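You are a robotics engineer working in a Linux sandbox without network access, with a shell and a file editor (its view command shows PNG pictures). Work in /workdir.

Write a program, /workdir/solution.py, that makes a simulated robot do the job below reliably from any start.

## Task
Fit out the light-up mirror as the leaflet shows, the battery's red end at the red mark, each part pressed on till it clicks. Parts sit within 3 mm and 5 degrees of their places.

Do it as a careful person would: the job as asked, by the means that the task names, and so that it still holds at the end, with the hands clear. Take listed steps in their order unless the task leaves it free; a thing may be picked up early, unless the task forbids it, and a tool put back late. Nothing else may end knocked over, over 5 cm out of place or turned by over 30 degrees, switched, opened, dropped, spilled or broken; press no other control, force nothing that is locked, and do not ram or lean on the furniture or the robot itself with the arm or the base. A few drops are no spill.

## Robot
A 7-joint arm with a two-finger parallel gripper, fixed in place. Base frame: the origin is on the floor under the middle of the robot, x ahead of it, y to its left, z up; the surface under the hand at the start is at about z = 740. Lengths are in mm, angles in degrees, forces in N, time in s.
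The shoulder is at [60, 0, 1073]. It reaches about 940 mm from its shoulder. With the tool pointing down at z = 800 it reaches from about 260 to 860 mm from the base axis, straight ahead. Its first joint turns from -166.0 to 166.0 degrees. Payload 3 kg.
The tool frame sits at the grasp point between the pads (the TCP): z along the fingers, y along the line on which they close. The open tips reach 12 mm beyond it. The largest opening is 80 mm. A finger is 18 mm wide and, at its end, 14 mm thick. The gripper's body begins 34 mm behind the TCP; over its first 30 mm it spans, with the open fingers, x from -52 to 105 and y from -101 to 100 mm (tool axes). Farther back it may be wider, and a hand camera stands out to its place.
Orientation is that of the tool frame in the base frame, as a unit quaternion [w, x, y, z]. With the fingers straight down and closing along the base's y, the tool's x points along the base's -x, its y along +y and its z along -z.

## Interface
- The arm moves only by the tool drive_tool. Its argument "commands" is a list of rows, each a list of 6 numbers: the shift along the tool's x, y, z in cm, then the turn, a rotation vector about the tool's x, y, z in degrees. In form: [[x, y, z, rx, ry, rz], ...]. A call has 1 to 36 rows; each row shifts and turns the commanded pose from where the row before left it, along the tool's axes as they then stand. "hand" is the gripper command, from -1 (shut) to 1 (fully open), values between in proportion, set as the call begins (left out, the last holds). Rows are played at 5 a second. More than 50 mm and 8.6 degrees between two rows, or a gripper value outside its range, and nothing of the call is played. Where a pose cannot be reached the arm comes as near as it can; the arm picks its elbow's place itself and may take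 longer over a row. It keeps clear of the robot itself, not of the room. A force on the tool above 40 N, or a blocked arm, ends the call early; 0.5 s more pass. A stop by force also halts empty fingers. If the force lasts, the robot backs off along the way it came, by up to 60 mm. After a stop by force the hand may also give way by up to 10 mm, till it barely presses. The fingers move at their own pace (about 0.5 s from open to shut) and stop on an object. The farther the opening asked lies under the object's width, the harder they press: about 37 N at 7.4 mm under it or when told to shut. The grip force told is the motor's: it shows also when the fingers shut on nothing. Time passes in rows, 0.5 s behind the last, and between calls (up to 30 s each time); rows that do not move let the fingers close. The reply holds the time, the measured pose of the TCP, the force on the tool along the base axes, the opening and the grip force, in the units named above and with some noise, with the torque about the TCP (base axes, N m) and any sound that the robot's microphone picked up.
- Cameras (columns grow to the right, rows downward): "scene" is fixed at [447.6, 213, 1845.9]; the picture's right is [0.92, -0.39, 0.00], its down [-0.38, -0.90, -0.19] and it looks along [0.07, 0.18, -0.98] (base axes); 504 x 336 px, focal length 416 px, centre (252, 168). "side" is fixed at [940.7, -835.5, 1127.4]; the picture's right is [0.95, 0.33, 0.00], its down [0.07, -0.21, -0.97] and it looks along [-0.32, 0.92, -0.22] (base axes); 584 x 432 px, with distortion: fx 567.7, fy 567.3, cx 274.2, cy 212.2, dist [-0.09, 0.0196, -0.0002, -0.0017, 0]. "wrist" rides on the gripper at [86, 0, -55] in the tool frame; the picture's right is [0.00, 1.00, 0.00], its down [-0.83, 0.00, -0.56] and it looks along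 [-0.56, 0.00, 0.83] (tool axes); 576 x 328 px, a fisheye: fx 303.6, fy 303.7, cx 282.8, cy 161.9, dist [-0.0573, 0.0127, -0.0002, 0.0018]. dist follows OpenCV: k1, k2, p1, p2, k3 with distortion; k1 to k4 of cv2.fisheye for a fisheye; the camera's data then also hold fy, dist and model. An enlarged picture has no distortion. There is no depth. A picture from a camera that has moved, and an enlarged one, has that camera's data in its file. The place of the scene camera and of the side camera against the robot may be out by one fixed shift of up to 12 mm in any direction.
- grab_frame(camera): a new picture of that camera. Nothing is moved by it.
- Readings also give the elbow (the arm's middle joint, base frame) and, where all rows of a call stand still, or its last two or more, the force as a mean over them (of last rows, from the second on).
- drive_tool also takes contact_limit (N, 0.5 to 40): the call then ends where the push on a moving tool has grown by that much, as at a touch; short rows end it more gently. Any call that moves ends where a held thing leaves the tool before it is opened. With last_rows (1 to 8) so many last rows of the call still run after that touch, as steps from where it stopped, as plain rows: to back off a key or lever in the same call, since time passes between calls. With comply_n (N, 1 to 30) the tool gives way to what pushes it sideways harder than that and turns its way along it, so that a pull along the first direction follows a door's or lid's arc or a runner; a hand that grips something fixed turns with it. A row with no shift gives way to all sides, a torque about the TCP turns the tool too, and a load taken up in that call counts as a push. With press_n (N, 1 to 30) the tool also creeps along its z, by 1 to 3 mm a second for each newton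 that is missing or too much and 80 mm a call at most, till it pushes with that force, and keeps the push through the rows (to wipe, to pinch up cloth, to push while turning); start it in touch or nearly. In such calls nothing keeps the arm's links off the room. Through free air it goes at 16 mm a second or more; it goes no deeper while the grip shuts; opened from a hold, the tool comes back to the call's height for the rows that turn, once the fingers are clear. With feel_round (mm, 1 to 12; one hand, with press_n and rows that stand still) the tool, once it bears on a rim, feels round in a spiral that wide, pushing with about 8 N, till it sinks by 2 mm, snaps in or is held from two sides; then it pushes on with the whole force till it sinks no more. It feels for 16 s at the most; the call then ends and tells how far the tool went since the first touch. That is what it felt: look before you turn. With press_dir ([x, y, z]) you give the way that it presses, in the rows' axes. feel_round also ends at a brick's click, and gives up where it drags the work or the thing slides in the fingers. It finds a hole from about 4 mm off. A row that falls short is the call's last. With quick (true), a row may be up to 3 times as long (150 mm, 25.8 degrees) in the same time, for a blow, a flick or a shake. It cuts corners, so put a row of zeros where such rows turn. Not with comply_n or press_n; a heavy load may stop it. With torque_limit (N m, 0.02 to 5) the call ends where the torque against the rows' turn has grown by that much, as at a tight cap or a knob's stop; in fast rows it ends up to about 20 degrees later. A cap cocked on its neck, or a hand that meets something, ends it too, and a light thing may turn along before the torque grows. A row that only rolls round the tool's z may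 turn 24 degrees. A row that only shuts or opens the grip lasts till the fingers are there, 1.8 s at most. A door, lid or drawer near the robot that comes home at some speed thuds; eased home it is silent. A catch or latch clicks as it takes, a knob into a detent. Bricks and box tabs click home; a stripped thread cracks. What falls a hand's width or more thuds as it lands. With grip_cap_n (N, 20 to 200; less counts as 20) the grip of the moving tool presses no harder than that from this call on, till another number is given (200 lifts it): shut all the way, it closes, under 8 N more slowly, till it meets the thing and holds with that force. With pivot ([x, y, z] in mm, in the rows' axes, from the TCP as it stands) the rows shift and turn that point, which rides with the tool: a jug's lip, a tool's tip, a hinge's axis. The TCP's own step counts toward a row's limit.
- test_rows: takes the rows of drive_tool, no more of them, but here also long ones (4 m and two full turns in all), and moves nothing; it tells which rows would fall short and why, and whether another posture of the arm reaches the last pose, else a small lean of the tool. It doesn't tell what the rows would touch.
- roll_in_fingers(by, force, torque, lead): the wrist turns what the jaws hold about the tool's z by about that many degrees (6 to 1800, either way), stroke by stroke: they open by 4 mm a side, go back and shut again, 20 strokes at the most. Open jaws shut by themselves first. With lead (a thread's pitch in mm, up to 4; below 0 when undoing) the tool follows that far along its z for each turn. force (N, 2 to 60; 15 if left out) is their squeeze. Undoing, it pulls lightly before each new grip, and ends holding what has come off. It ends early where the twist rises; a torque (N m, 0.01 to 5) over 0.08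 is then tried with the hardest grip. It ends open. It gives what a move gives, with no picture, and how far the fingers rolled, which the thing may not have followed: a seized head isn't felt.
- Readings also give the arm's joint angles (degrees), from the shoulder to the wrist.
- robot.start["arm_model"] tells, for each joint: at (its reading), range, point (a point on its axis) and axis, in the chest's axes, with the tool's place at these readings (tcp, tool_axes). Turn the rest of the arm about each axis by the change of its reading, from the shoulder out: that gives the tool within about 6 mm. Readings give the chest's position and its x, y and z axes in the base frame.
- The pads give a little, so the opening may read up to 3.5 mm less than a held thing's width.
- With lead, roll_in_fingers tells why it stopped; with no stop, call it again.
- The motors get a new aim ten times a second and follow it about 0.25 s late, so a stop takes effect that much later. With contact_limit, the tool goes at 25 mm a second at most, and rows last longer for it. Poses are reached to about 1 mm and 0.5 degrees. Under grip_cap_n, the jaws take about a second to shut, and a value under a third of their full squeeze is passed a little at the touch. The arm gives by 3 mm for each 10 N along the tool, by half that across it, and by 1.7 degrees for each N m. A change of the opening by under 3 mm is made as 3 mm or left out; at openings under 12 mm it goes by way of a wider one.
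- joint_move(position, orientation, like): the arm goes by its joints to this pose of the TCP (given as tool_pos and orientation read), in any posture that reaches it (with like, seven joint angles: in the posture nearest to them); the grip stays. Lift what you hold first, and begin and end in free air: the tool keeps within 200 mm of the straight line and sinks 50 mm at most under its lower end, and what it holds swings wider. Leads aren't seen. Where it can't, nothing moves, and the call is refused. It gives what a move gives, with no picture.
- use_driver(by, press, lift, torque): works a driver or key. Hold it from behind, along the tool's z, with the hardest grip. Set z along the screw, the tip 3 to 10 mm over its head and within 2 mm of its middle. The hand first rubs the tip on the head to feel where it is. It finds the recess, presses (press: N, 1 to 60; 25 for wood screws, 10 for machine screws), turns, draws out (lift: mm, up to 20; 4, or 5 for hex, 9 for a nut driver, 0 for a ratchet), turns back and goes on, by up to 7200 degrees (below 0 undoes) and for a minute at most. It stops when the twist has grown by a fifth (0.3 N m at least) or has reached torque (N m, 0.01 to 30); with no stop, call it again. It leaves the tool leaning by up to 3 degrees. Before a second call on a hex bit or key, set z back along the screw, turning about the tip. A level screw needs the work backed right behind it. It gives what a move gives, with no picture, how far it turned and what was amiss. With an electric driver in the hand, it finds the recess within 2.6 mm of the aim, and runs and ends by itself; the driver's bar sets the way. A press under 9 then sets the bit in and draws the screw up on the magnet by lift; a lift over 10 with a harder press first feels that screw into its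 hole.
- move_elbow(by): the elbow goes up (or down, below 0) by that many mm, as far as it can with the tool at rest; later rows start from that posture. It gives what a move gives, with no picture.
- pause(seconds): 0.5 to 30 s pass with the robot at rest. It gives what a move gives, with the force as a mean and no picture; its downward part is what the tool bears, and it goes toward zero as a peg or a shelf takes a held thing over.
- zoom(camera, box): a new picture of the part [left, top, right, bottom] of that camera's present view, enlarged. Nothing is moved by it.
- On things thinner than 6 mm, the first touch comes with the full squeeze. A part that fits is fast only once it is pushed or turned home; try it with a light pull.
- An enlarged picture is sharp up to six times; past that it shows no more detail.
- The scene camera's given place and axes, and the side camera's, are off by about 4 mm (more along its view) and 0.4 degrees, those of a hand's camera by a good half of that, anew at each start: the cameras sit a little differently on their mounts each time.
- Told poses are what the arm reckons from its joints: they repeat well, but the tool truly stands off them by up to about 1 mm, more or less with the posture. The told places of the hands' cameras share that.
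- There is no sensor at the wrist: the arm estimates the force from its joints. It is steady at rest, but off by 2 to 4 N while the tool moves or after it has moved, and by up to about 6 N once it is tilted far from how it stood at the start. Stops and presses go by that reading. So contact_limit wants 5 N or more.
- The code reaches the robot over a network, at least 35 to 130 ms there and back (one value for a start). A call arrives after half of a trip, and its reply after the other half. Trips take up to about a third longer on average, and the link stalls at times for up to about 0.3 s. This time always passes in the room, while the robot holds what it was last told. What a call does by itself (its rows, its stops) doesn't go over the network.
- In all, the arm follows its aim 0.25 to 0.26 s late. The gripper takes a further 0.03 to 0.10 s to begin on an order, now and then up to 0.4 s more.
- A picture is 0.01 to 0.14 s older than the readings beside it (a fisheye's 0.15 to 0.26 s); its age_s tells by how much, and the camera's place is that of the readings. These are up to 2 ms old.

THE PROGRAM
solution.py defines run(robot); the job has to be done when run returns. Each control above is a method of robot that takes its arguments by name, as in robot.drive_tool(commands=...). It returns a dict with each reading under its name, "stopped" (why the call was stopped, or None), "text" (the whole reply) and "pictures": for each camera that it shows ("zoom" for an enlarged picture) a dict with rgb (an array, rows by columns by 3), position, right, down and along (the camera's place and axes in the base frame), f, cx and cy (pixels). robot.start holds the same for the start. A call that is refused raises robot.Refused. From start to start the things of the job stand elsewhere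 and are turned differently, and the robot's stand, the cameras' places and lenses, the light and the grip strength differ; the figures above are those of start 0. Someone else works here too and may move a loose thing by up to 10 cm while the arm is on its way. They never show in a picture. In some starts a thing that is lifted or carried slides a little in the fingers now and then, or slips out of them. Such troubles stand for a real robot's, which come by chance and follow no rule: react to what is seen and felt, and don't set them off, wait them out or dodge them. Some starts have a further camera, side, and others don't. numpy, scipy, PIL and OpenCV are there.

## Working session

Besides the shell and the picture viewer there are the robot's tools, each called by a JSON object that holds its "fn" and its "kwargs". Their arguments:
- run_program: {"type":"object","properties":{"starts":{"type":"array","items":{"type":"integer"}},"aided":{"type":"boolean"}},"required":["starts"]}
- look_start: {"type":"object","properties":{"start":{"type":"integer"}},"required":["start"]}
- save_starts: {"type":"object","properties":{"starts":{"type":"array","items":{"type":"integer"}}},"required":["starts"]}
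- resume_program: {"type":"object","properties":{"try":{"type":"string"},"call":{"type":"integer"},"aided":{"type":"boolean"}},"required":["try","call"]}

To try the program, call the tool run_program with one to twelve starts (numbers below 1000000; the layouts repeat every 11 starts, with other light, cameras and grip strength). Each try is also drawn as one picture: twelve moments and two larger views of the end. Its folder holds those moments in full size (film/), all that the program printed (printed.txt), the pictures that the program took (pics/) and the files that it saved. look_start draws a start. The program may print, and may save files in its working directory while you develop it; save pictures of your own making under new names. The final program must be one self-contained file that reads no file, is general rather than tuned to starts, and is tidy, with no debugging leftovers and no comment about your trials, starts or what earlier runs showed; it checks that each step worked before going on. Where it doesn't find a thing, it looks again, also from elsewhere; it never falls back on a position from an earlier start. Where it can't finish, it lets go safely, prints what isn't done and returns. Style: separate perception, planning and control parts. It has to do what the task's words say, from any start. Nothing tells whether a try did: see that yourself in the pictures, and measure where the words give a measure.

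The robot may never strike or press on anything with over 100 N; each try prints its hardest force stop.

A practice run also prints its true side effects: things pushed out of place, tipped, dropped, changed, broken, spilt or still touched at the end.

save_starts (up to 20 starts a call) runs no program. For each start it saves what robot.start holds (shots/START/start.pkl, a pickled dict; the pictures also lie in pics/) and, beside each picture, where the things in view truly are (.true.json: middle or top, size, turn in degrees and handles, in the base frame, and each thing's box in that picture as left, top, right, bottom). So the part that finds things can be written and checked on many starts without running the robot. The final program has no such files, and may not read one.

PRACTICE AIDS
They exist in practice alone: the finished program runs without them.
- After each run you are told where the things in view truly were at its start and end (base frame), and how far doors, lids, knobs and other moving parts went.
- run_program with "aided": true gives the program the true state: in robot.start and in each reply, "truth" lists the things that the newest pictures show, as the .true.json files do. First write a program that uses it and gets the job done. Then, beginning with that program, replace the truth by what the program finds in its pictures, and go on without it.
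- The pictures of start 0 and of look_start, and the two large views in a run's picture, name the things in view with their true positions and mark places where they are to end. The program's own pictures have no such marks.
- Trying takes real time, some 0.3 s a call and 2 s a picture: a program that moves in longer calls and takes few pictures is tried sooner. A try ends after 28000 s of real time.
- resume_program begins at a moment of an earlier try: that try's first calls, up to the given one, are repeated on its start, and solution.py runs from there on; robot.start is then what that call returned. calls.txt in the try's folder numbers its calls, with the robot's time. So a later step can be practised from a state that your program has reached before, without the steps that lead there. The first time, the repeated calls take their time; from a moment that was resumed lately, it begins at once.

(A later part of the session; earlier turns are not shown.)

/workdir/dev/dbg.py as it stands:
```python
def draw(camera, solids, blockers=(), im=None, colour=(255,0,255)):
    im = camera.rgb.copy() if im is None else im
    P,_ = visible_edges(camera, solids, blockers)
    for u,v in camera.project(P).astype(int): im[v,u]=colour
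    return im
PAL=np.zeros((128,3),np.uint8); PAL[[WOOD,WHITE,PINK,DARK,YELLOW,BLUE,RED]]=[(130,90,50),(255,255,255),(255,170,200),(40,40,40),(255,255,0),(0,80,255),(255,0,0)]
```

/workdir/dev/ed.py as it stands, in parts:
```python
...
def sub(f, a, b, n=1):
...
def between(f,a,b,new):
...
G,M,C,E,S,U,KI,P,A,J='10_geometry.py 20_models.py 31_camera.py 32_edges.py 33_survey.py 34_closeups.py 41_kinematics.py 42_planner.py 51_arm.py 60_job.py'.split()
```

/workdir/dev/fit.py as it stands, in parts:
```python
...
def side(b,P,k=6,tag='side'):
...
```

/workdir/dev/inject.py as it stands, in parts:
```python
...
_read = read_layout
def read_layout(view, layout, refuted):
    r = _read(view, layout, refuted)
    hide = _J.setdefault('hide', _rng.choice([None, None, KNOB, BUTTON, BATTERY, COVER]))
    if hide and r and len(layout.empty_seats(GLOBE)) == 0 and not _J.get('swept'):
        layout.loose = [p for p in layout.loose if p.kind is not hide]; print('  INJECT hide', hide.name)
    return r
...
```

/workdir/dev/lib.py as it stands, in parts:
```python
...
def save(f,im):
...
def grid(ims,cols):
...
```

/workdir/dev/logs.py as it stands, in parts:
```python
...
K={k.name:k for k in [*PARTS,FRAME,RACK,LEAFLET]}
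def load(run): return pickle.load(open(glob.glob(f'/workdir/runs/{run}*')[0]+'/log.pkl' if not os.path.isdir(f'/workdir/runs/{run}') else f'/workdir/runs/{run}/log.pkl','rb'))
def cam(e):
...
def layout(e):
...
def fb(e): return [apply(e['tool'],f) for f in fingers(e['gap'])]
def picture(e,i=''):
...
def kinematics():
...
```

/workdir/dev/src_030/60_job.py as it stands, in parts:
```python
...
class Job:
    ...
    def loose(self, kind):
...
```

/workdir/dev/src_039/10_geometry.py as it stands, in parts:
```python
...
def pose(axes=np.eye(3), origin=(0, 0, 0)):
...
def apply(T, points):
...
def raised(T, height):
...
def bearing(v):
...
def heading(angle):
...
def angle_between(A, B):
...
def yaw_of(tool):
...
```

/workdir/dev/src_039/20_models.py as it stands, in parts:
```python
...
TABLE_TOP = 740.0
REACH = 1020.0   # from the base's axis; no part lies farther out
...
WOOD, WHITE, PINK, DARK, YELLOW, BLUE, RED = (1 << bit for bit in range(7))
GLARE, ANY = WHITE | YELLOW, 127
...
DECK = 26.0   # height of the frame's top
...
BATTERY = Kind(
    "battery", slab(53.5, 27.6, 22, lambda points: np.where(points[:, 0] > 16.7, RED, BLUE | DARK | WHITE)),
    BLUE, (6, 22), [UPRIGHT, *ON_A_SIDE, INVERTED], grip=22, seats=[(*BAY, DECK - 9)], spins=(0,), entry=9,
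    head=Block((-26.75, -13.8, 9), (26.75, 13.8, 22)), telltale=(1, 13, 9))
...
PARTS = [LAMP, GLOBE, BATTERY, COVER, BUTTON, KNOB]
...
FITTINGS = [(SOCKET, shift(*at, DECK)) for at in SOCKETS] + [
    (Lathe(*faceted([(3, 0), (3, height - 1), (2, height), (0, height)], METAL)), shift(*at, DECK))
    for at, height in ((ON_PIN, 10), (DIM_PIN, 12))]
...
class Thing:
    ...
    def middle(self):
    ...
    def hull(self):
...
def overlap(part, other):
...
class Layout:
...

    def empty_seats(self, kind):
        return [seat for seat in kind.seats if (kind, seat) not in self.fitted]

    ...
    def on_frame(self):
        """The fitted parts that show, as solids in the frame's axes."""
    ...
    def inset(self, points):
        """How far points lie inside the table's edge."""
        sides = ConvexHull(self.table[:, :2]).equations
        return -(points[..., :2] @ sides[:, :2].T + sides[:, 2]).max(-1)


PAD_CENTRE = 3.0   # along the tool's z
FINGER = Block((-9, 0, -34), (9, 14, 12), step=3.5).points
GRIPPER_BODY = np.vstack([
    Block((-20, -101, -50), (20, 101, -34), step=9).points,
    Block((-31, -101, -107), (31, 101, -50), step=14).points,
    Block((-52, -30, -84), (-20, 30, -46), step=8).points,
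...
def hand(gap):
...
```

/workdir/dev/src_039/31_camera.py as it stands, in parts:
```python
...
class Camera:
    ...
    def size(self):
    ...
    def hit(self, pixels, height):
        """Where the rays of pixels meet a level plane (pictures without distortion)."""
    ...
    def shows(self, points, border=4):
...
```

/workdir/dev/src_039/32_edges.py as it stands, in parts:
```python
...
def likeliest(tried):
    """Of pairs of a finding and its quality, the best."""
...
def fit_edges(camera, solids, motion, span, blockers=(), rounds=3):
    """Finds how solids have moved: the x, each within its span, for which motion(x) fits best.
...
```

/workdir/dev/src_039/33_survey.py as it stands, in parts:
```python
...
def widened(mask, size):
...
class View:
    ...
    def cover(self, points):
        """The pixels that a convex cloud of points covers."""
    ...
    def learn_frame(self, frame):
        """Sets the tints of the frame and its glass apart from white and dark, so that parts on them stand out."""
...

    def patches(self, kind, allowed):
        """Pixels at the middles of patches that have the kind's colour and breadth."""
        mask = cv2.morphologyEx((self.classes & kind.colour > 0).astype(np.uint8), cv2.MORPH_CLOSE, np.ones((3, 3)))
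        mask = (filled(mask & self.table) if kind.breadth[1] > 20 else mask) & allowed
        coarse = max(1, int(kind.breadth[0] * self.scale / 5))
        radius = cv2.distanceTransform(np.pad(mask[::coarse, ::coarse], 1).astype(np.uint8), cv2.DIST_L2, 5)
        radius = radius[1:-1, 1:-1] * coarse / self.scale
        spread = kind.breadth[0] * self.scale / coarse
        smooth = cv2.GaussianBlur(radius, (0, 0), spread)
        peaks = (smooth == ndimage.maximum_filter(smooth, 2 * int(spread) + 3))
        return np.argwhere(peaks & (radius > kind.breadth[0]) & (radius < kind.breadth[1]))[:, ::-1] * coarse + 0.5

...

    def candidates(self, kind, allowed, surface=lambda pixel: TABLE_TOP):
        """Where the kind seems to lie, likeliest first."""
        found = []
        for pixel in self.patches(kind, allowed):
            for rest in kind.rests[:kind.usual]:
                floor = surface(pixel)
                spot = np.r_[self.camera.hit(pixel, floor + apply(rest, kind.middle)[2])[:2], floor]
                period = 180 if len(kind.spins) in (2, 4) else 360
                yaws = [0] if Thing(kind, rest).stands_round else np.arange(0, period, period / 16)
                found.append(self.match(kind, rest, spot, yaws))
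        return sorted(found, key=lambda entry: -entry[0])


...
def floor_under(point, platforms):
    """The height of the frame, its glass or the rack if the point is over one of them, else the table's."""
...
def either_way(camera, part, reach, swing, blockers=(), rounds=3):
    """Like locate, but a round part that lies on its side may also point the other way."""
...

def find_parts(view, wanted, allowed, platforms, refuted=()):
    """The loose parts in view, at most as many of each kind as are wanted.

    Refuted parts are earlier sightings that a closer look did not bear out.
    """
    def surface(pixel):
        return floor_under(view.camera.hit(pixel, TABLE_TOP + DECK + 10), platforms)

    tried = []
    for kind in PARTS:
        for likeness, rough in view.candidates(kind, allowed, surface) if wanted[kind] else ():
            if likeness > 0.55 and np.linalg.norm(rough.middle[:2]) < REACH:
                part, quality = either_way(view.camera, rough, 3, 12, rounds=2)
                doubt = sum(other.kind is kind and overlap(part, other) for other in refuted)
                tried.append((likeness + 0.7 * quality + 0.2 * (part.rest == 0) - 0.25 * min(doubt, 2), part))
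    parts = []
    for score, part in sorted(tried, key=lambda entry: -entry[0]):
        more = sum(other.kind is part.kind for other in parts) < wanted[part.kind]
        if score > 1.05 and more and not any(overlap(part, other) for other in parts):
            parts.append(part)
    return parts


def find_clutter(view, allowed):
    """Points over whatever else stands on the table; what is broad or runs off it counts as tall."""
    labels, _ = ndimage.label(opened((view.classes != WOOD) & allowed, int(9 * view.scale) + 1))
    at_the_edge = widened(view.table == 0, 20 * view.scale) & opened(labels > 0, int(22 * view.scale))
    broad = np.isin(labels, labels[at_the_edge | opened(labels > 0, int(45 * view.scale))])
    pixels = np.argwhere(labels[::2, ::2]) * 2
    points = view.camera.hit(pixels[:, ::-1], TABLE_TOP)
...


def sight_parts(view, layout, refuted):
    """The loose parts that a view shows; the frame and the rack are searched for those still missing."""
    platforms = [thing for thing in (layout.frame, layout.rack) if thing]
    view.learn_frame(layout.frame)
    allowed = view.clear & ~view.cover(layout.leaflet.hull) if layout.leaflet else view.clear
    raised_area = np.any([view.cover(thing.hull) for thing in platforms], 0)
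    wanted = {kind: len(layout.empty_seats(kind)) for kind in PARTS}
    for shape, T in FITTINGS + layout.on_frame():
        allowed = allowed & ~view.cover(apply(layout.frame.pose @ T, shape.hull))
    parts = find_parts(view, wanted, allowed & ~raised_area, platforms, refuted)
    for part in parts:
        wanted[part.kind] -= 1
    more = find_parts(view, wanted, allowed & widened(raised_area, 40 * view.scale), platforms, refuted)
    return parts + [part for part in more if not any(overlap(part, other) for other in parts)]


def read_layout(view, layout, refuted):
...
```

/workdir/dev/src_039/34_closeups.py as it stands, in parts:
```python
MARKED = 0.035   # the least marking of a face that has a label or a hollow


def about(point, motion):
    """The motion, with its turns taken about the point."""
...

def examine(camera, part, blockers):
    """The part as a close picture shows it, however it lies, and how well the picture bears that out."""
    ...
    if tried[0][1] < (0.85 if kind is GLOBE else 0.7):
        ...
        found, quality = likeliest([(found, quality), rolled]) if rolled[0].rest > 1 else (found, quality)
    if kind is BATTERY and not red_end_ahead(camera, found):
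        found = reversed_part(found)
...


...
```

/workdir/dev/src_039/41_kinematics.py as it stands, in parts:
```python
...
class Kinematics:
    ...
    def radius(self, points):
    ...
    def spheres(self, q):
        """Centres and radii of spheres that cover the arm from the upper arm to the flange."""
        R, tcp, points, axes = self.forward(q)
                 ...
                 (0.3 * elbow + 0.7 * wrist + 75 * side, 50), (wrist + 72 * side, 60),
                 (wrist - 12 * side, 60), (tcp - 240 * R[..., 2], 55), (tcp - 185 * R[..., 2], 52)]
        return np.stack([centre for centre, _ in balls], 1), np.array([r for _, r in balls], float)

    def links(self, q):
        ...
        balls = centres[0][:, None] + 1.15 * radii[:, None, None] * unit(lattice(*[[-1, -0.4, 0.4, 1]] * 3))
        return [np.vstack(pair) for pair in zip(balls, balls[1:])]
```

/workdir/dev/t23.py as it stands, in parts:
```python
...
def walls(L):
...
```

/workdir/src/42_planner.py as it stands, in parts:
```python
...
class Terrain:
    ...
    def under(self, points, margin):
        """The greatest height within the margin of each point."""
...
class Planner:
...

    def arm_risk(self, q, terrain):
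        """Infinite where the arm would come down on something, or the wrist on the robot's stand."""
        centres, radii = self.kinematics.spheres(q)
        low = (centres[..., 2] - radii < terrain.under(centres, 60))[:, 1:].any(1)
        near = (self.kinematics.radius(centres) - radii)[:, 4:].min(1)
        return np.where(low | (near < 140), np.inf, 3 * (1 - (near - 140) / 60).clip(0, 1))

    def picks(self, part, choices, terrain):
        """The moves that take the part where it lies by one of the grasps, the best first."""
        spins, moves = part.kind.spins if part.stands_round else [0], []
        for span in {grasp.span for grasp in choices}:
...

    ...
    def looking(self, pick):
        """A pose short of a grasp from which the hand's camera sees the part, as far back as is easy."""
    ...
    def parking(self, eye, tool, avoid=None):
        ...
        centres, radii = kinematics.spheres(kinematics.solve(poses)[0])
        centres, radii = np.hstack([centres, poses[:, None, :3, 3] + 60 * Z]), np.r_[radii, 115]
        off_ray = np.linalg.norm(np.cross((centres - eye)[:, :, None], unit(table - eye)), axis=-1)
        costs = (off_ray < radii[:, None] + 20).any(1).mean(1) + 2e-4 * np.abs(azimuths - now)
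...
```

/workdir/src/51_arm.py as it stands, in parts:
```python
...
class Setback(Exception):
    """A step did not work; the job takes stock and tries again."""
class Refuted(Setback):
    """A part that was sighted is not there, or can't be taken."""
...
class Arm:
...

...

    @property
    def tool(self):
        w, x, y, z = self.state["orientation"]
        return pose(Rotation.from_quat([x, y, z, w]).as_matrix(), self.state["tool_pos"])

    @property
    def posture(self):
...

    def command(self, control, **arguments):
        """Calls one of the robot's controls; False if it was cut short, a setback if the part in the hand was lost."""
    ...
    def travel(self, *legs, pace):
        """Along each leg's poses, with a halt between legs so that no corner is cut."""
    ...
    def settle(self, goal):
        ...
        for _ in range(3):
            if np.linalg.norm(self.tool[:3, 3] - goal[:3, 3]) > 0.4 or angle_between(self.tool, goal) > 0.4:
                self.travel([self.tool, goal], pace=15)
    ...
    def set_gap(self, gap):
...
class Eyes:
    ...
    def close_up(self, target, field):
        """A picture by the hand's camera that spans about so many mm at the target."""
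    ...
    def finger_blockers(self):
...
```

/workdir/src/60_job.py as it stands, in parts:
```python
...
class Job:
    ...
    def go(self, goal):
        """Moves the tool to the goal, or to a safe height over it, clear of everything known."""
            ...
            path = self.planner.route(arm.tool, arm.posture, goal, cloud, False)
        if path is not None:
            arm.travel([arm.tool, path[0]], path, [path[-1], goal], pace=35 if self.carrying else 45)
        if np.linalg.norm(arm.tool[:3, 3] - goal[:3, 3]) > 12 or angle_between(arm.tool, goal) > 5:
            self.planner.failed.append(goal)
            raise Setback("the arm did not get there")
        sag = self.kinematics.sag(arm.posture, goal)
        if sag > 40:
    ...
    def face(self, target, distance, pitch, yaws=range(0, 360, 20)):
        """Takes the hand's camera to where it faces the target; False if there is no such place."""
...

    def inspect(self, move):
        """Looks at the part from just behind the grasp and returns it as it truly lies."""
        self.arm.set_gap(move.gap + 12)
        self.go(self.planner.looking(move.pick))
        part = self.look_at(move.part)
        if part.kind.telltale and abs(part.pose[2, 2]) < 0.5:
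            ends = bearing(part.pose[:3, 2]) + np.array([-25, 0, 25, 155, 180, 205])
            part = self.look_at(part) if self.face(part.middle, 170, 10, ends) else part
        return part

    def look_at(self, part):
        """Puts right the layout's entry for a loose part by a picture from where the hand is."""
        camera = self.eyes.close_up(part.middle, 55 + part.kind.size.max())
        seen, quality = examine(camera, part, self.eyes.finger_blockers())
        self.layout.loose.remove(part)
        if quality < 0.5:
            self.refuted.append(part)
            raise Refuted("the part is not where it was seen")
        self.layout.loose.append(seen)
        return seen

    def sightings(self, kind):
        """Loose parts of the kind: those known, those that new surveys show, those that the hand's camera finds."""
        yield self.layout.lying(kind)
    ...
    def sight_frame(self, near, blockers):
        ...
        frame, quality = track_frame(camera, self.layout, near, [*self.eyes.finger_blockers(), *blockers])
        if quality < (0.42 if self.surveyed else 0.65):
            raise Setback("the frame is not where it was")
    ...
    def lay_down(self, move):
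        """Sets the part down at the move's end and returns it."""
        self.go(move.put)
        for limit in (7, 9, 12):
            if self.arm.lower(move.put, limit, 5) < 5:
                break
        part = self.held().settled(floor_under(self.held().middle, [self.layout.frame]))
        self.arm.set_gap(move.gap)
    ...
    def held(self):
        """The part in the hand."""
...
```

View /workdir/m1.png

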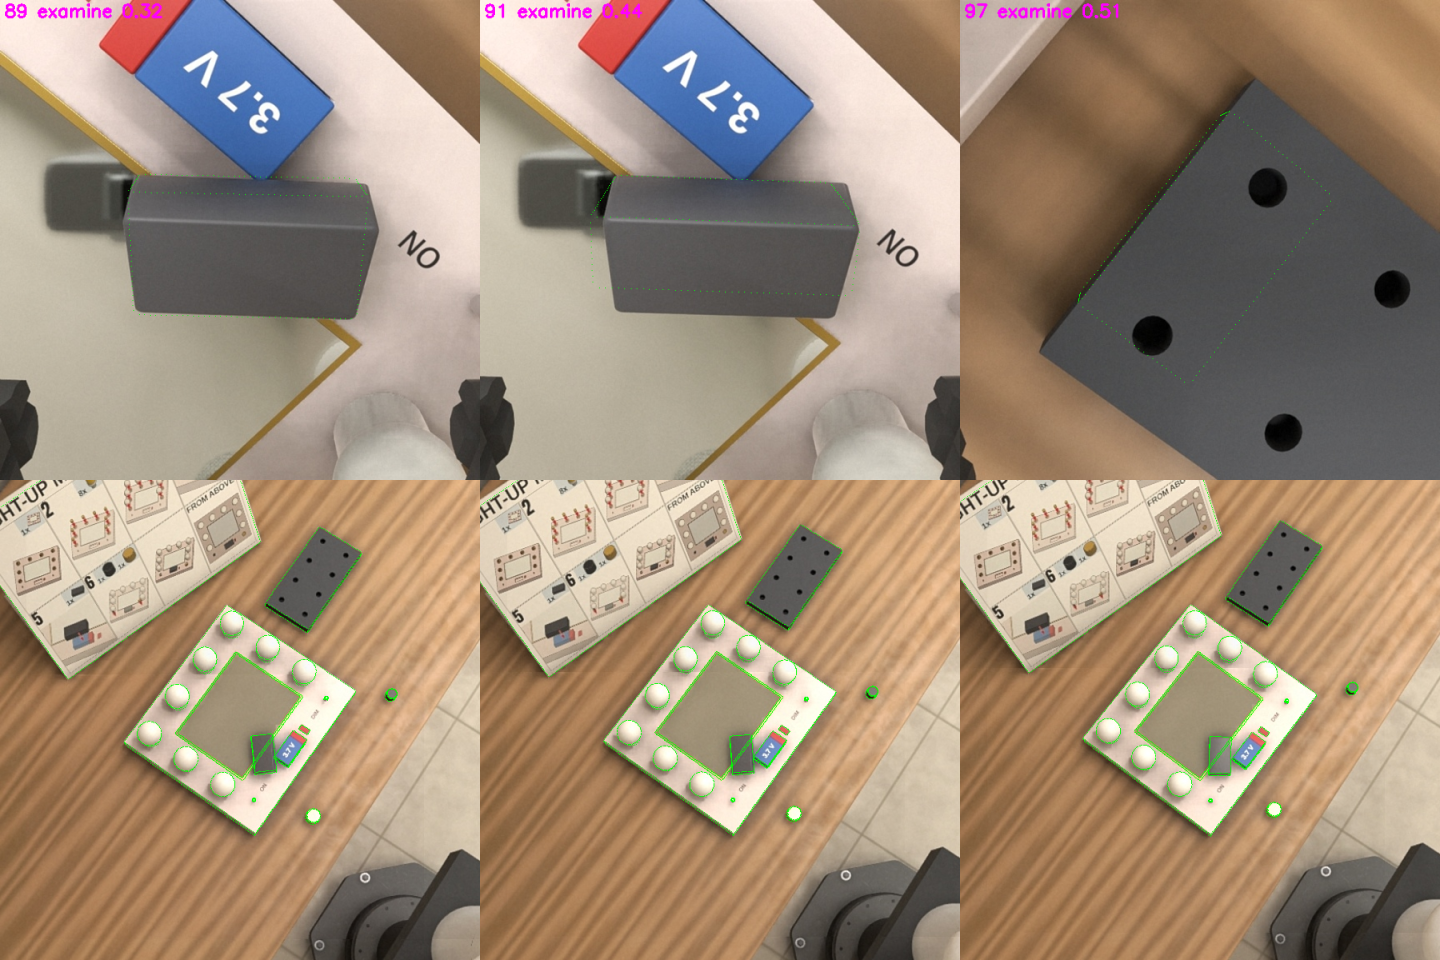

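```bash
cd /workdir; cat src/32_edges.py; cat runs/038_*/printed.txt runs/047_*/printed.txt | grep -A1 -E '#[0-9]+ examine' | grep -B1 -E '^t[0-9]+ pick' | grep examine | awk '{print $NF, $3}' | sort | awk '$1<"q0.80"' | uniq -c | awk '{printf "%s:%s(%s) ", $2, $3, $1}'; cat dev/ed.py
```

```text
def silhouette(camera, points):
    """The convex outline of points in the picture."""
    return cv2.convexHull(np.rint(camera.project(points) - 0.5).clip(-9999, 9999).astype(np.int32))


def visible_edges(camera, solids, blockers=()):
    """The solids' edges that the picture shows; each solid is a shape and its pose.

    Solids hide those behind them, and blockers (clouds of points) hide everything.
    """
    width, height = camera.size
    hidden = np.zeros((height, width), np.uint8)
    for cloud in blockers:
        outline = silhouette(camera, cloud[camera.depth(cloud) > 5])
        cv2.polylines(cv2.fillConvexPoly(hidden, outline, 1), [outline], True, 1, 9)
    found = [np.empty((0, 6))]
    for shape, T in sorted(solids, key=lambda solid: draw_order(camera, *solid)):
        hull = apply(T, shape.hull)
        if isinstance(shape, Lathe) and not camera.shows(hull).any():
            continue
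        points, tangents = shape.edges(apply(inverse(T), camera.eye))
        edges = np.hstack([apply(T, points), tangents @ T[:3, :3].T])
        edges = edges[camera.shows(edges[:, :3])]
        columns, rows = camera.project(edges[:, :3]).astype(int).T
        found.append(edges[hidden[rows, columns] == 0])
        if np.ptp(shape.hull[:, 2]) > 0 and (camera.depth(hull) > 5).all():
            cv2.fillConvexPoly(hidden, silhouette(camera, hull), 1)
    return np.hsplit(np.vstack(found), 2)


def draw_order(camera, shape, T):
    """Near things first, then what is drawn on the frame, then the frame's body."""
    layer = 2 if shape is FRAME.shape else int(np.ptp(shape.hull[:, 2]) == 0)
    return layer, np.linalg.norm(apply(T, shape.hull.mean(0)) - camera.eye)


class Probe:
    """The picture's contrast across a model's edges, up to reach pixels on either side."""

    def __init__(self, camera, points, tangents, reach):
        self.pixels = camera.project(points)
        along = unit(camera.project(points + 0.1 * tangents) - self.pixels)
        self.across, self.reach = along[:, ::-1] * [1, -1], int(reach) + 2
        steps = np.arange(-self.reach - 1, self.reach + 2)[:, None, None]
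        where = (self.pixels[:, None, None] + self.across[:, None, None] * steps
                 + along[:, None, None] * np.array([-1.5, 0, 1.5])[:, None])
        profile = sample(camera.tone, where).mean(2)
        self.slope = np.linalg.norm(profile[:, 2:] - profile[:, :-2], axis=-1)
        self.contrast = self.slope / (profile[:, 1:-1].mean(-1) + 25)

    def normal_part(self, rates):
        return np.einsum("ik,ikd->id", self.across, rates)

    def votes(self, offsets, blur):
        """For each row of offsets, how much edge lies there."""
        strength = self.contrast / (self.contrast + 0.15)
        strength -= ndimage.minimum_filter1d(strength, 9, axis=1)
        strength = ndimage.maximum_filter1d(strength, 2 * int(blur) + 1, axis=1)
        strength = ndimage.gaussian_filter1d(strength, 0.6 * blur, axis=1)
        strength[:, [0, -1]] = strength.mean()
        columns = np.rint(offsets + self.reach).astype(int).clip(0, 2 * self.reach)
        return strength[np.arange(len(strength)), columns].sum(1)

    def nearest(self):
        """The offset of the nearest clear edge at each point, and that edge's contrast."""
        slope, rows = self.slope, np.arange(len(self.slope))
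        peaks = (slope[:, 1:-1] >= slope[:, :-2]) & (slope[:, 1:-1] > slope[:, 2:])
        contrast, offsets = self.contrast[:, 1:-1] * peaks, np.arange(1 - self.reach, self.reach)
        best = (contrast / (contrast + 0.15) * np.exp(-0.5 * (offsets / (0.35 * self.reach)) ** 2)).argmax(1)
        before, at, after = (slope[rows, best + k] for k in range(3))
        fraction = 0.5 * (before - after) / np.minimum(before - 2 * at + after, -1e-6)
        return offsets[best] + fraction.clip(-1, 1), contrast[rows, best]


def likeliest(tried):
    """Of pairs of a finding and its quality, the best."""
    return max(tried, key=lambda entry: entry[1], default=(None, 0))


def robust_step(jacobian, offsets, contrast, span):
    """The change that brings a model's edges onto the picture's."""
    change = np.zeros(jacobian.shape[1])
    for _ in range(8):
        weights = (contrast / (contrast + 0.1)) ** 2 / (1 + (offsets - jacobian @ change) ** 2)
        change = np.linalg.solve((jacobian.T * weights) @ jacobian + np.diag(4 / span ** 2),
                                 (jacobian.T * weights) @ offsets)
    return change


def edge_rates(camera, solids, motion, x, blockers):
    """The visible edges after motion(x), their tangents, and how fast their pixels move with x."""
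    moved = motion(x)
    points, tangents = visible_edges(camera, [(shape, moved @ T) for shape, T in solids], blockers)
    nudged = [camera.project(apply(motion(x + step) @ inverse(moved), points)) for step in 0.02 * np.eye(len(x))]
    return points, tangents, (np.stack(nudged, -1) - camera.project(points)[..., None]) / 0.02


def fit_edges(camera, solids, motion, span, blockers=(), rounds=3):
    """Finds how solids have moved: the x, each within its span, for which motion(x) fits best.

    Returns x and its quality, the share of the visible edges that the picture bears out.
    """
    span = np.array(span, float)
    x, quality, count = np.zeros(len(span)), 0.0, {2: 21, 3: 13, 4: 9, 5: 7, 6: 5}[len(span)]
    grid = lattice(*[np.linspace(-1, 1, count)] * len(span))
    for stage in range(rounds + 2):
        points, tangents, rates = edge_rates(camera, solids, motion, x, blockers)
        if len(points) < 12:
            return x, 0.0
        if stage < rounds:
            points, tangents, rates = (rows[::len(rates) // 500 + 1] for rows in (points, tangents, rates))
            window = span * 0.4 ** stage
            reach = np.percentile((np.linalg.norm(rates, axis=1) * window).sum(1), 80)
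            probe = Probe(camera, points, tangents, np.clip(reach, 4, 120))
            jacobian = probe.normal_part(rates)
            blur = max(1.0, np.median(np.abs(jacobian * window).sum(1)) / (count - 1))
            x = x + window * grid[probe.votes((grid * window) @ jacobian.T, blur).argmax()]
        else:
            probe = Probe(camera, points, tangents, 4)
            jacobian, (offsets, contrast) = probe.normal_part(rates), probe.nearest()
            change = robust_step(jacobian, offsets, contrast, span)
            tolerance = np.clip(0.3 * camera.scale_at(points), 1.6, 2.2)
            x, quality = x + change, np.mean((np.abs(offsets - jacobian @ change) < tolerance) & (contrast > 0.05))
    return x, quality


def tempered(x, jacobian, spread):
    """Draws x towards zero in the ways that edges tell poorly; a clear change loosens that pull."""
    information, believed = 64 * jacobian.T @ jacobian / max(len(jacobian), 1), 0 * x
    for _ in range(4):
        variance = spread ** 2 * (1 + np.mean((believed / spread) ** 2))
        believed = np.linalg.solve(information + np.diag(1 / variance), information @ x)
    return believed


def track(camera, solids, motion, spread, starts, blockers):
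    """Like fit_edges for solids that are usually off by the spread, and now and then near one of the starts."""
    def fit(start, rounds):
        x, quality = fit_edges(camera, solids, lambda x: motion(start + x), 4 * spread, blockers, rounds)
        return start + x, quality

    spread = np.array(spread, float)
    x, quality = fit(0 * spread, 3)
    if quality < 0.75:
        other, better = likeliest(fit(start, 2) for start in starts)
        x = other if better > quality + 0.08 else x
    x, quality = fit(x, 2)
    points, tangents, rates = edge_rates(camera, solids, motion, x, blockers)
    if len(points):
        jacobian = Probe(camera, points, tangents, 1).normal_part(rates) / camera.scale_at(points)[:, None]
        x = tempered(x, jacobian, spread)
    return x, quality


def sliding(thing):
    """A thing's motion on its surface: a shift and, unless it makes no difference, a turn."""
    centre = shift(*thing.middle)
    return lambda x: centre @ flat(x[0], x[1], 0, *x[2:]) @ inverse(centre)


def solids_of(thing, fitted=()):
    """The solids that a thing shows; for the frame, with the parts fitted to it."""
    if thing.kind is not FRAME:
        return [thing.solid]
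    return [thing.solid] + [(shape, thing.pose @ T) for shape, T in [*FITTINGS, *MARKINGS, *fitted]]


def locate(camera, thing, reach, swing, blockers=(), fitted=(), rounds=3):
    """The thing where its edges are seen, within reach and swing of where it is thought to be."""
    span = [reach, reach] if thing.stands_round else [reach, reach, swing]
    x, quality = fit_edges(camera, solids_of(thing, fitted), sliding(thing), span, blockers, rounds)
    return Thing(thing.kind, sliding(thing)(x) @ thing.pose), quality


q0.50:lamp(1) q0.51:cover(3) q0.56:globe(1) q0.58:globe(1) q0.59:knob(1) q0.72:battery(1) q0.73:cover(1) q0.73:globe(1) q0.74:cover(1) q0.75:cover(1) q0.77:cover(1) q0.78:globe(1) import os; os.chdir('/workdir/src')
def sub(f, a, b, n=1):
    s=open(f).read(); assert a in s, (f,a); open(f,'w').write(s.replace(a,b,n))
def between(f,a,b,new):
    s=open(f).read(); i=s.index(a); j=s.index(b,i) if b else len(s); open(f,'w').write(s[:i]+new+s[j:])
G,M,C,E,S,U,KI,P,A,J='10_geometry.py 20_models.py 31_camera.py 32_edges.py 33_survey.py 34_closeups.py 41_kinematics.py 42_planner.py 51_arm.py 60_job.py'.split()
```

```bash
cd /workdir/dev; cat > t28.py <<'E'
from logs import *
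import re
ims=[]
for d in sorted(glob.glob('/workdir/runs/04[0-7]_*')+glob.glob('/workdir/runs/03[0-8]_*')):
    if not os.path.exists(d+'/log.pkl'): continue
    txt=open(d+'/printed.txt').read()
    hits=[(int(i),k,float(q)) for i,k,q in re.findall(r'#(\d+) examine (\w+) .* q(0\.[456]\d)',txt)]
    if not hits: continue
    g=pickle.load(open(d+'/log.pkl','rb')); seen=[]
    for i,k,q in hits:
        e=g[i]
        if 'jpg' not in e or any(np.linalg.norm(e['found'][:2,3]-s)<25 for s in seen): continue
        seen.append(e['found'][:2,3])
        try: im=cv2.resize(picture(e,i),(230,230),interpolation=cv2.INTER_AREA)
        except Exception as x: continue
        cv2.putText(im,f"{d[-12:].replace('_start',' ')} {i}",(3,205),0,.5,(255,255,0),2); cv2.putText(im,f"{k} {q}",(3,224),0,.55,(255,255,0),2); ims.append(im)
print(len(ims)); save('/workdir/m1.png',grid(ims[:48],8))
E
python t28.py
```

```text
30
```

View /workdir/m1.png

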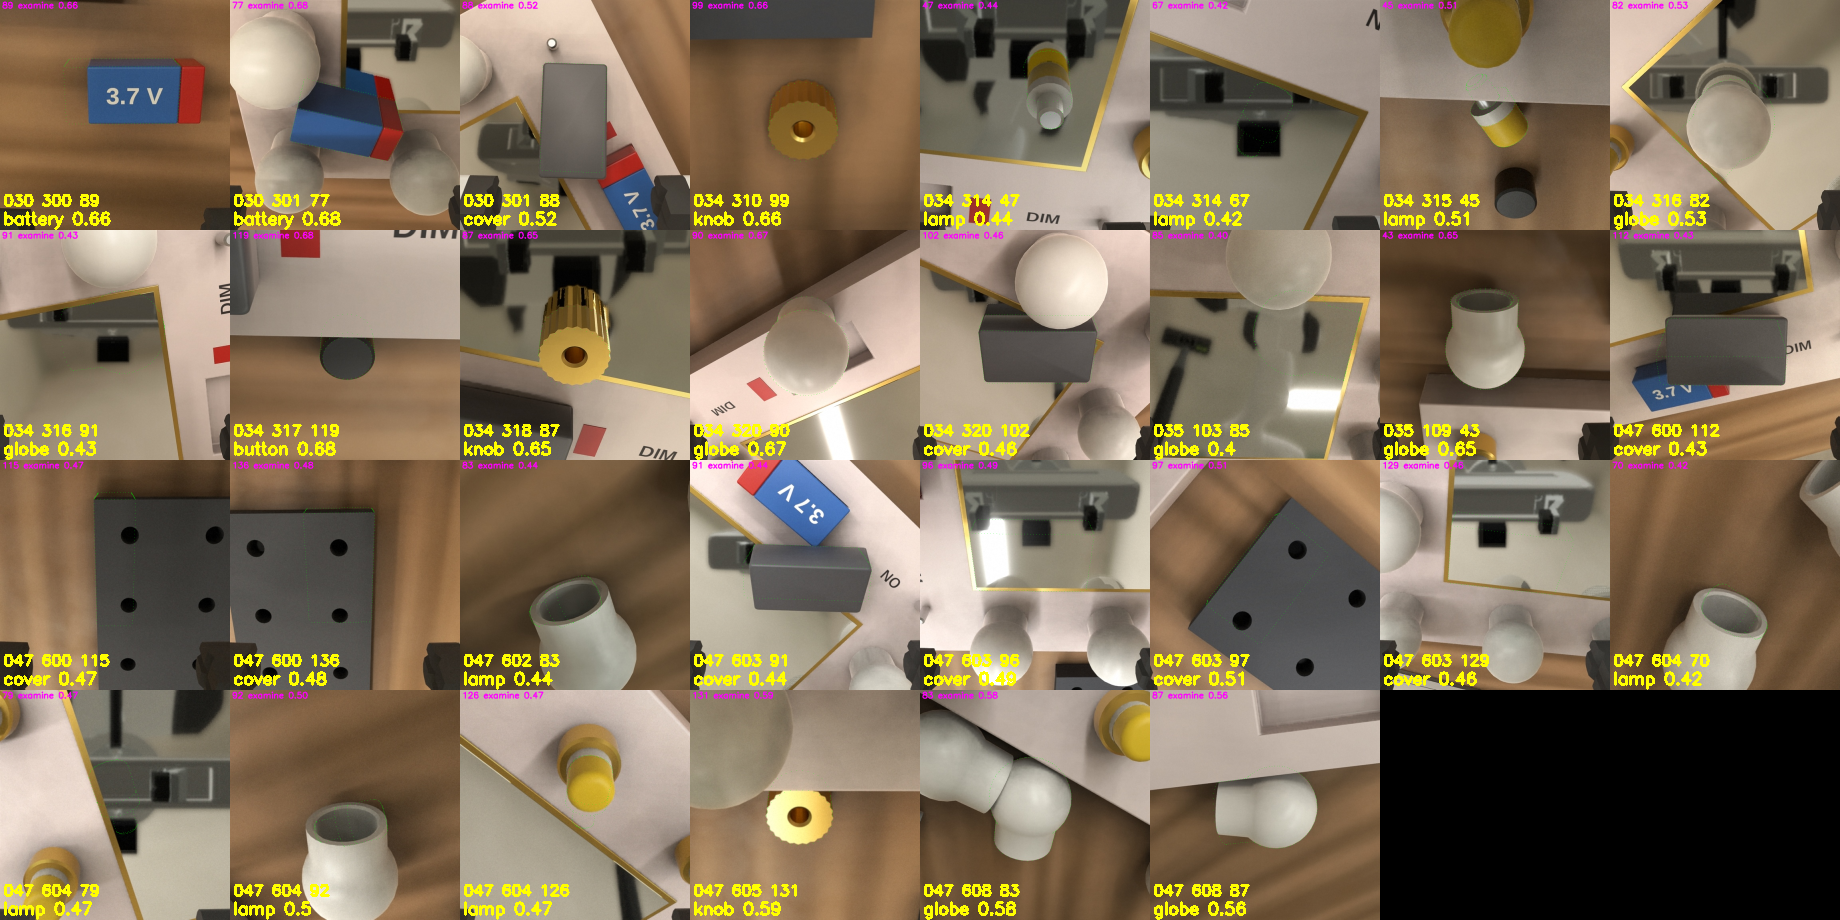

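```bash
cd /workdir/dev; cat > e1.py <<'E'
from ed import *
sub(U,'''def examine(camera, part, blockers):''','''def locate_leaning(camera, part, blockers):
    """Like locate for a part that is propped up on something at one side."""
    def fit(axis):
        start = about(part.middle, screw)([0, 0, 0, *axis]) @ part.pose
        start = Thing(part.kind, raised(start, part.hull[:, 2].min() - apply(start, part.kind.shape.hull)[:, 2].min()))
        motion = about(start.middle, screw)
        x, quality = fit_edges(camera, [start.solid], motion, [7, 7, 4, 13, 13, 10], blockers, rounds=4)
        return Thing(part.kind, motion(x) @ start.pose), quality

    return likeliest(map(fit, 20 * heading(yaw_of(part.pose) + np.arange(0, 360, 45))))


def examine(camera, part, blockers):''')
sub(U,'''    if kind is BATTERY and not red_end''','''    if quality < 0.7 and not kind.round:
        leaning, better = likeliest(locate_leaning(camera, start, blockers) for start in (part, found))
        found, quality = likeliest([(found, quality), (leaning, better - 0.15)])
    if kind is BATTERY and not red_end''')
E
python e1.py; cat > t29.py <<'E'
from logs import *
import time
ims=[]
for run,i in [('030_start301',77),('030_start301',88),('034_start320',102),('047_start600',112),('047_start603',89),('047_start603',91),('047_start603',101),('047_start600',115),('047_start600',136),('047_start603',96),('047_start603',97),('047_start603',129)]:
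    e=load(run)[i]; c=cam(e); t=time.time()
    p,q=examine(c,Thing(K[e['kind']],e['prior']),fb(e))
    print(run,i,'%.2f -> %.2f'%(e['q'],q),p.rest,'tilt %.0f'%np.degrees(np.arccos(np.abs(p.pose[2,:3]).max())),'low %.1f'%p.hull[:,2].min(),'%.1fs'%(time.time()-t))
    e=dict(e,found=p.pose,q=q); im=picture(e,i); im[cv2.dilate((im==(0,255,0)).all(-1).astype(np.uint8),np.ones((3,3)))>0]=(0,255,0)
    ims.append(cv2.resize(im,(330,330),interpolation=cv2.INTER_AREA))
save('/workdir/m1.png',grid(ims,4))
E
python t29.py
```

```text
030_start301 77 0.68 -> 0.72 1 tilt 0 low 766.0 0.1s
030_start301 88 0.52 -> 0.83 0 tilt 10 low 767.6 2.2s
034_start320 102 0.46 -> 0.66 0 tilt 1 low 765.1 2.6s
047_start600 112 0.43 -> 0.73 0 tilt 22 low 765.5 2.9s
047_start603 89 0.32 -> 0.84 0 tilt 24 low 764.9 2.6s
047_start603 91 0.44 -> 0.84 0 tilt 24 low 765.1 2.8s
047_start603 101 0.41 -> 0.85 0 tilt 22 low 765.2 2.9s
047_start600 115 0.47 -> 0.58 3 tilt 7 low 755.0 3.1s
047_start600 136 0.48 -> 0.57 3 tilt 11 low 754.7 3.3s
047_start603 96 0.49 -> 0.51 3 tilt 28 low 769.5 3.2s
047_start603 97 0.51 -> 0.57 3 tilt 14 low 741.6 2.6s
047_start603 129 0.46 -> 0.50 3 tilt 31 low 755.9 3.3s
```

View /workdir/m1.png

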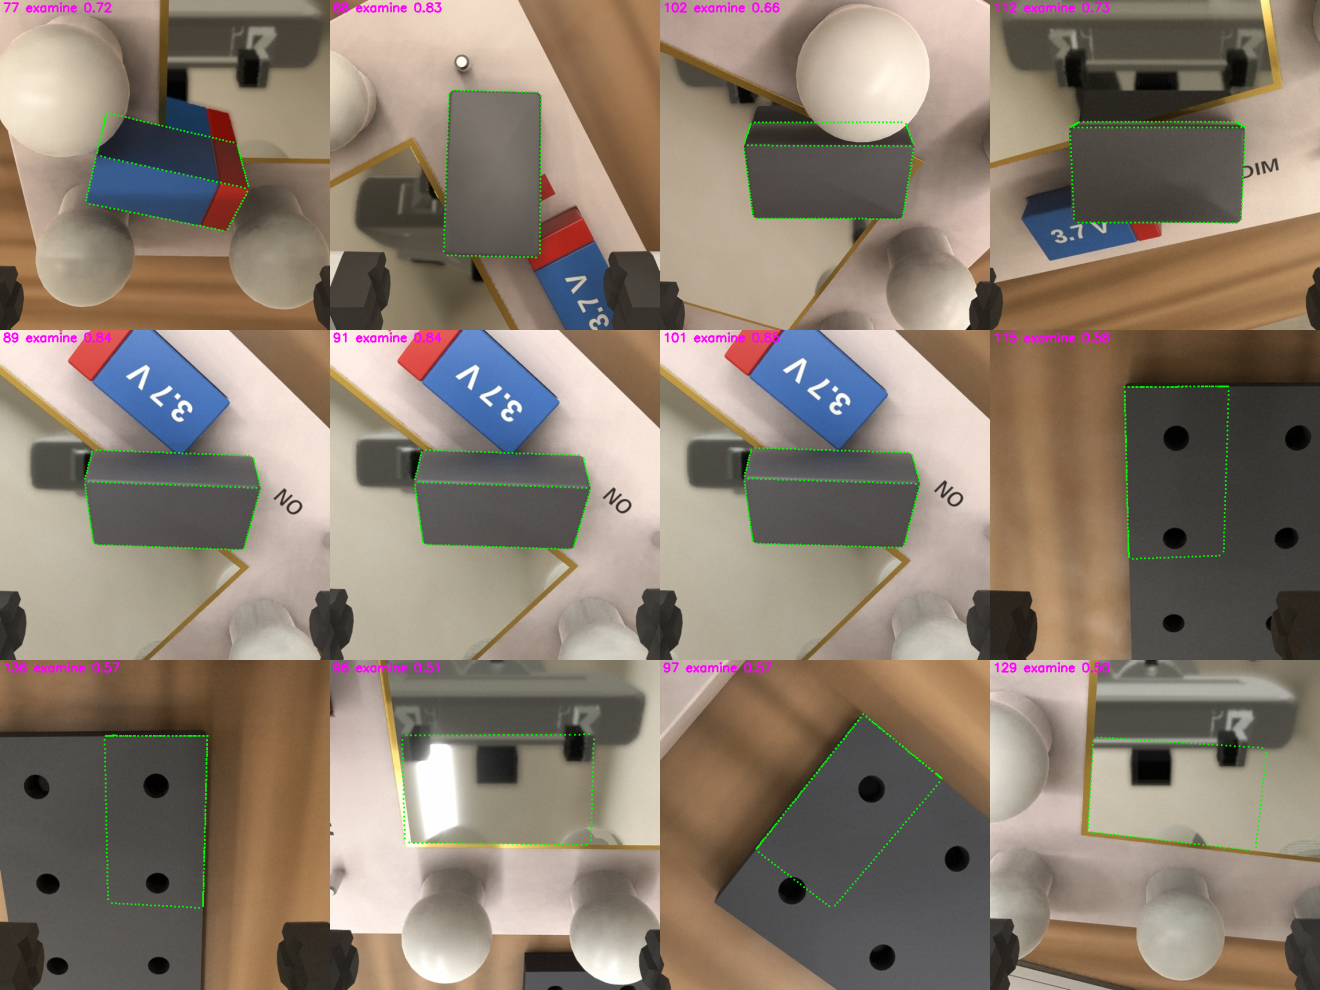

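```bash
cd /workdir/dev; cat > e2.py <<'E'
from ed import *
sub(U,'better - 0.15','better - 0.2')
# survey passes
sub(S,'''    def patches(self, kind, allowed):
        """Pixels at the middles of patches that have the kind's colour and breadth."""
        mask = cv2.morphologyEx((self.classes & kind.colour > 0).astype(np.uint8), cv2.MORPH_CLOSE, np.ones((3, 3)))''',
'''    def patches(self, kind, allowed, colour):
        """Pixels at the middles of patches that have the colour and the kind's breadth."""
        mask = cv2.morphologyEx((self.classes & colour > 0).astype(np.uint8), cv2.MORPH_CLOSE, np.ones((3, 3)))''')
sub(S,'''    def candidates(self, kind, allowed, surface=lambda pixel: TABLE_TOP):
        """Where the kind seems to lie, likeliest first."""
        found = []
        for pixel in self.patches(kind, allowed):''','''    def candidates(self, kind, allowed, surface=lambda pixel: TABLE_TOP, colour=0):
        """Where the kind seems to lie, likeliest first; it is sought by its own colour unless another is given."""
        found = []
        for pixel in self.patches(kind, allowed, colour or kind.colour):''')
between(S,'def find_parts(','def find_clutter(','''def more_parts(view, layout, known, refuted, allowed, colour):
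    """The known loose parts and those that the view adds, at most as many of each kind as it has empty seats.

    Refuted parts are earlier sightings that a closer look did not bear out.
    """
    def surface(pixel):
        return floor_under(view.camera.hit(pixel, TABLE_TOP + DECK + 10), layout.platforms)

    def missing(kind):
        return sum(part.kind is kind for part in parts) < len(layout.empty_seats(kind))

    parts, tried = list(known), []
    for kind in filter(missing, PARTS):
        for likeness, rough in view.candidates(kind, allowed, surface, colour):
            if likeness > 0.55 and np.linalg.norm(rough.middle[:2]) < REACH:
                part, quality = either_way(view.camera, rough, 3, 12, rounds=2)
                doubt = sum(other.kind is kind and overlap(part, other) for other in refuted)
                tried.append((likeness + 0.7 * quality + 0.2 * (part.rest == 0) - 0.25 * min(doubt, 2), part))
    for score, part in sorted(tried, key=lambda entry: -entry[0]):
        if score > 1.05 and missing(part.kind) and not any(overlap(part, other) for other in parts):
            parts.append(part)
    return parts


''')
between(S,'def sight_parts(','def read_layout(','''def sight_parts(view, layout, refuted):
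    """The loose parts that a view shows.

    Those missing on the table are sought on the frame and the rack, and then as patches of any colour.
    """
    view.learn_frame(layout.frame)
    allowed = view.clear & ~view.cover(layout.leaflet.hull) if layout.leaflet else view.clear
    for shape, T in FITTINGS + layout.on_frame():
        allowed = allowed & ~view.cover(apply(layout.frame.pose @ T, shape.hull))
    platforms, parts = np.any([view.cover(thing.hull) for thing in layout.platforms], 0), []
    for area, colour in ((~platforms, 0), (widened(platforms, 40 * view.scale), 0), (~platforms, ANY & ~WOOD)):
        parts = more_parts(view, layout, parts, refuted, allowed & area, colour)
    return parts


''')
sub(M,'''    def empty_seats(self, kind):''','''    @property
    def platforms(self):
        """The things on which a part can come to lie."""
        return [thing for thing in (self.frame, self.rack) if thing]

    def empty_seats(self, kind):''')
sub(M,'''        return -(points[..., :2] @ sides[:, :2].T + sides[:, 2]).max(-1)
''','''        return -(points[..., :2] @ sides[:, :2].T + sides[:, 2]).max(-1)

    def overhang(self, points):
        """How far points lie beyond the table's ends or its far side, where there may be walls."""
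        sides = ConvexHull(cv2.approxPolyDP(cv2.convexHull(np.float32(self.table[:, :2])), 25, True)[:, 0]).equations
        outward = heading(bearing(sides[sides[:, 2].argmax()]) + np.array([90, 180, 270])).T
        return (points @ outward - (self.table @ outward).max(0)).max(-1)
''')
# hand sphere
sub(KI,'''cover the arm from the upper arm to the flange."""''','''cover the arm from the upper arm on; the last one covers the hand."""''')
sub(KI,'''(tcp - 240 * R[..., 2], 55), (tcp - 185 * R[..., 2], 52)]''','''(tcp - 240 * R[..., 2], 55), (tcp - 185 * R[..., 2], 52),
                 (tcp - 65 * R[..., 2], 115)]''')
sub(KI,'''zip(balls, balls[1:])]''','''zip(balls, balls[1:-1])]''')
between(P,'    def arm_risk(','    def picks(','''    def arm_risk(self, q, terrain):
        """Infinite where the arm would come down on something, or near the robot's stand or a wall."""
        centres, radii = self.kinematics.spheres(q)
        low = (centres[..., 2] - radii < terrain.under(centres, 60))[:, 1:-1].any(1)
        near = (self.kinematics.radius(centres) - radii)[:, 4:-1].min(1)
        out = (self.layout.overhang(centres) + radii).max(1)
        risk = 3 * (1 - (near - 140) / 60).clip(0, 1) + (out - 100).clip(0) / 10
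        return np.where(low | (near < 140) | (out > 150), np.inf, risk)

''')
sub(P,'''        centres, radii = np.hstack([centres, poses[:, None, :3, 3] + 60 * Z]), np.r_[radii, 115]
''','')
# job
between(J,'    def inspect(','    def sightings(','''    def inspect(self, move):
        """Returns the part as it truly lies, seen from just behind the grasp and, in doubt, from elsewhere."""
        self.arm.set_gap(move.gap + 12)
        self.go(self.planner.looking(move.pick))
        part, quality = self.look_at(move.part)
        if quality < 0.7 and self.face(move.part.middle, 170, -34):
            part, quality = likeliest([(part, quality), self.look_at(move.part)])
        if quality > SURE and part.kind.telltale and abs(part.pose[2, 2]) < 0.5:
            ends = bearing(part.pose[:3, 2]) + np.array([-25, 0, 25, 155, 180, 205])
            if self.face(part.middle, 170, 10, ends):
                part, _ = likeliest([(part, SURE), self.look_at(part)])
        self.layout.loose.remove(move.part)
        if quality <= SURE:
            self.refuted.append(move.part)
            raise Refuted("the part is not where it was seen")
        self.layout.loose.append(part)
        return part

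    def look_at(self, part):
        camera = self.eyes.close_up(part.middle, 55 + part.kind.size.max())
        return examine(camera, part, self.eyes.finger_blockers())

''')
sub(U,'''has a label or a hollow
''','''has a label or a hollow
SURE = 0.58      # the least quality of a close look that bears a part out
''')
sub(J,'(0.42 if self.surveyed else 0.65)','(0.42 if self.surveyed else 0.77)')
sub(J,'''        if path is not None:
            arm.travel([arm.tool, path[0]], path, [path[-1], goal], pace=35 if self.carrying else 45)
        if np.linalg.norm(arm.tool[:3, 3] - goal[:3, 3]) > 12 or angle_between(arm.tool, goal) > 5:
            self.planner.failed.append(goal)
            raise Setback("the arm did not get there")
''','''        if path is not None:
            arm.travel([arm.tool, path[0]], path, [path[-1], goal], pace=35 if self.carrying else 45)
        if not arm.is_at(goal, 12, 5):
            self.planner.failed += [goal, arm.tool] if self.carrying else [goal]
            raise Setback("the arm did not get there")
''')
sub(A,'''    def command(self, control''','''    def is_at(self, goal, distance, angle):
        return np.linalg.norm(self.tool[:3, 3] - goal[:3, 3]) < distance and angle_between(self.tool, goal) < angle

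    def command(self, control''')
sub(A,'''            if np.linalg.norm(self.tool[:3, 3] - goal[:3, 3]) > 0.4 or angle_between(self.tool, goal) > 0.4:''','''            if not self.is_at(goal, 0.4, 0.4):''')
sub(J,'''        self.go(move.put)
        for limit''','''        if not self.arm.is_at(move.put, 8, 3):
            self.go(move.put)
        for limit''')
sub(J,'floor_under(self.held().middle, [self.layout.frame])','floor_under(self.held().middle, self.layout.platforms)')
E
python e2.py; cd ..; sed -n '/def fit(self/,/def line_up/p' src/60_job.py; ls dev/*.py | tr '\n' ' '; cat dev/lib.py | head -30
```

```text
    def fit(self, move):
        """Carries the part to its seat and presses it on till it clicks."""
        arm, clicks, self.doubtful = self.arm, self.arm.clicks, [move.seat]
        for nudge in (0, 0, 1.3, -1.3):
            height = self.insert(move, nudge)
            if arm.clicks > clicks or height < 3:
                break
        else:
            raise Setback("it did not go into its seat")
        if arm.clicks == clicks:
            self.sight_frame(self.held().middle, [self.held().hull])
        if arm.clicks > clicks:
            self.record(move.part.kind, move.seat)
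        self.carrying = None
        arm.rise(max(0.0, 0.2 * arm.load - 1))
        arm.set_gap(move.grasp.width + RELEASE)
        self.clear_off()
        if arm.clicks == clicks:
            raise Setback("no click was heard")

    def line_up(self, move):
dev/base.py dev/c1.py dev/dbg.py dev/e1.py dev/e10.py dev/e11.py dev/e2.py dev/e3.py dev/e4.py dev/e5.py dev/e6.py dev/e7.py dev/e8.py dev/e9.py dev/ed.py dev/endwise.py dev/fit.py dev/flip.py dev/flip2.py dev/hooks.py dev/inject.py dev/lib.py dev/logs.py dev/m1.py dev/m2.py dev/m3.py dev/m4.py dev/m5.py dev/m6.py dev/m7.py dev/m8.py dev/pics.py dev/prefill.py dev/resume.py dev/sol_022.py dev/sol_028.py dev/solution_039.py dev/stats.py dev/t1.py dev/t10.py dev/t11.py dev/t12.py dev/t13.py dev/t14.py dev/t15.py dev/t16.py dev/t17.py dev/t18.py dev/t19.py dev/t2.py dev/t20.py dev/t21.py dev/t22.py dev/t23.py dev/t24.py dev/t25.py dev/t26.py dev/t27.py dev/t28.py dev/t29.py dev/t3.py dev/t30.py dev/t31.py dev/t32.py dev/t33.py dev/t34.py dev/t35.py dev/t4.py dev/t40.py dev/t41.py dev/t42.py dev/t43.py dev/t44.py dev/t45.py dev/t46.py dev/t47.py dev/t48.py dev/t49.py dev/t5.py dev/t50.py dev/t51.py dev/t52.py dev/t53.py dev/t54.py dev/t55.py dev/t56.py dev/t57.py dev/t6.py dev/t7.py dev/t8.py dev/t9.py dev/tips.py dev/tools.py import pickle,sys,glob,json,time,os
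def src(*names):
    for f in sorted(glob.glob('/workdir/src/*.py')):
        if not names or os.path.basename(f)[:2] in names: exec(compile(open(f).read(),f,'exec'),sys._getframe(1).f_globals)
def save(f,im):
    import cv2, numpy as np
    cv2.imwrite(f,np.ascontiguousarray(im[...,::-1]))
def grid(ims,cols):
    import numpy as np
    h=max(i.shape[0] for i in ims); w=max(i.shape[1] for i in ims)
    out=np.zeros((h*((len(ims)+cols-1)//cols),w*cols,3),np.uint8)
    for k,i in enumerate(ims): out[k//cols*h:k//cols*h+i.shape[0],k%cols*w:k%cols*w+i.shape[1]]=i
    return out
```

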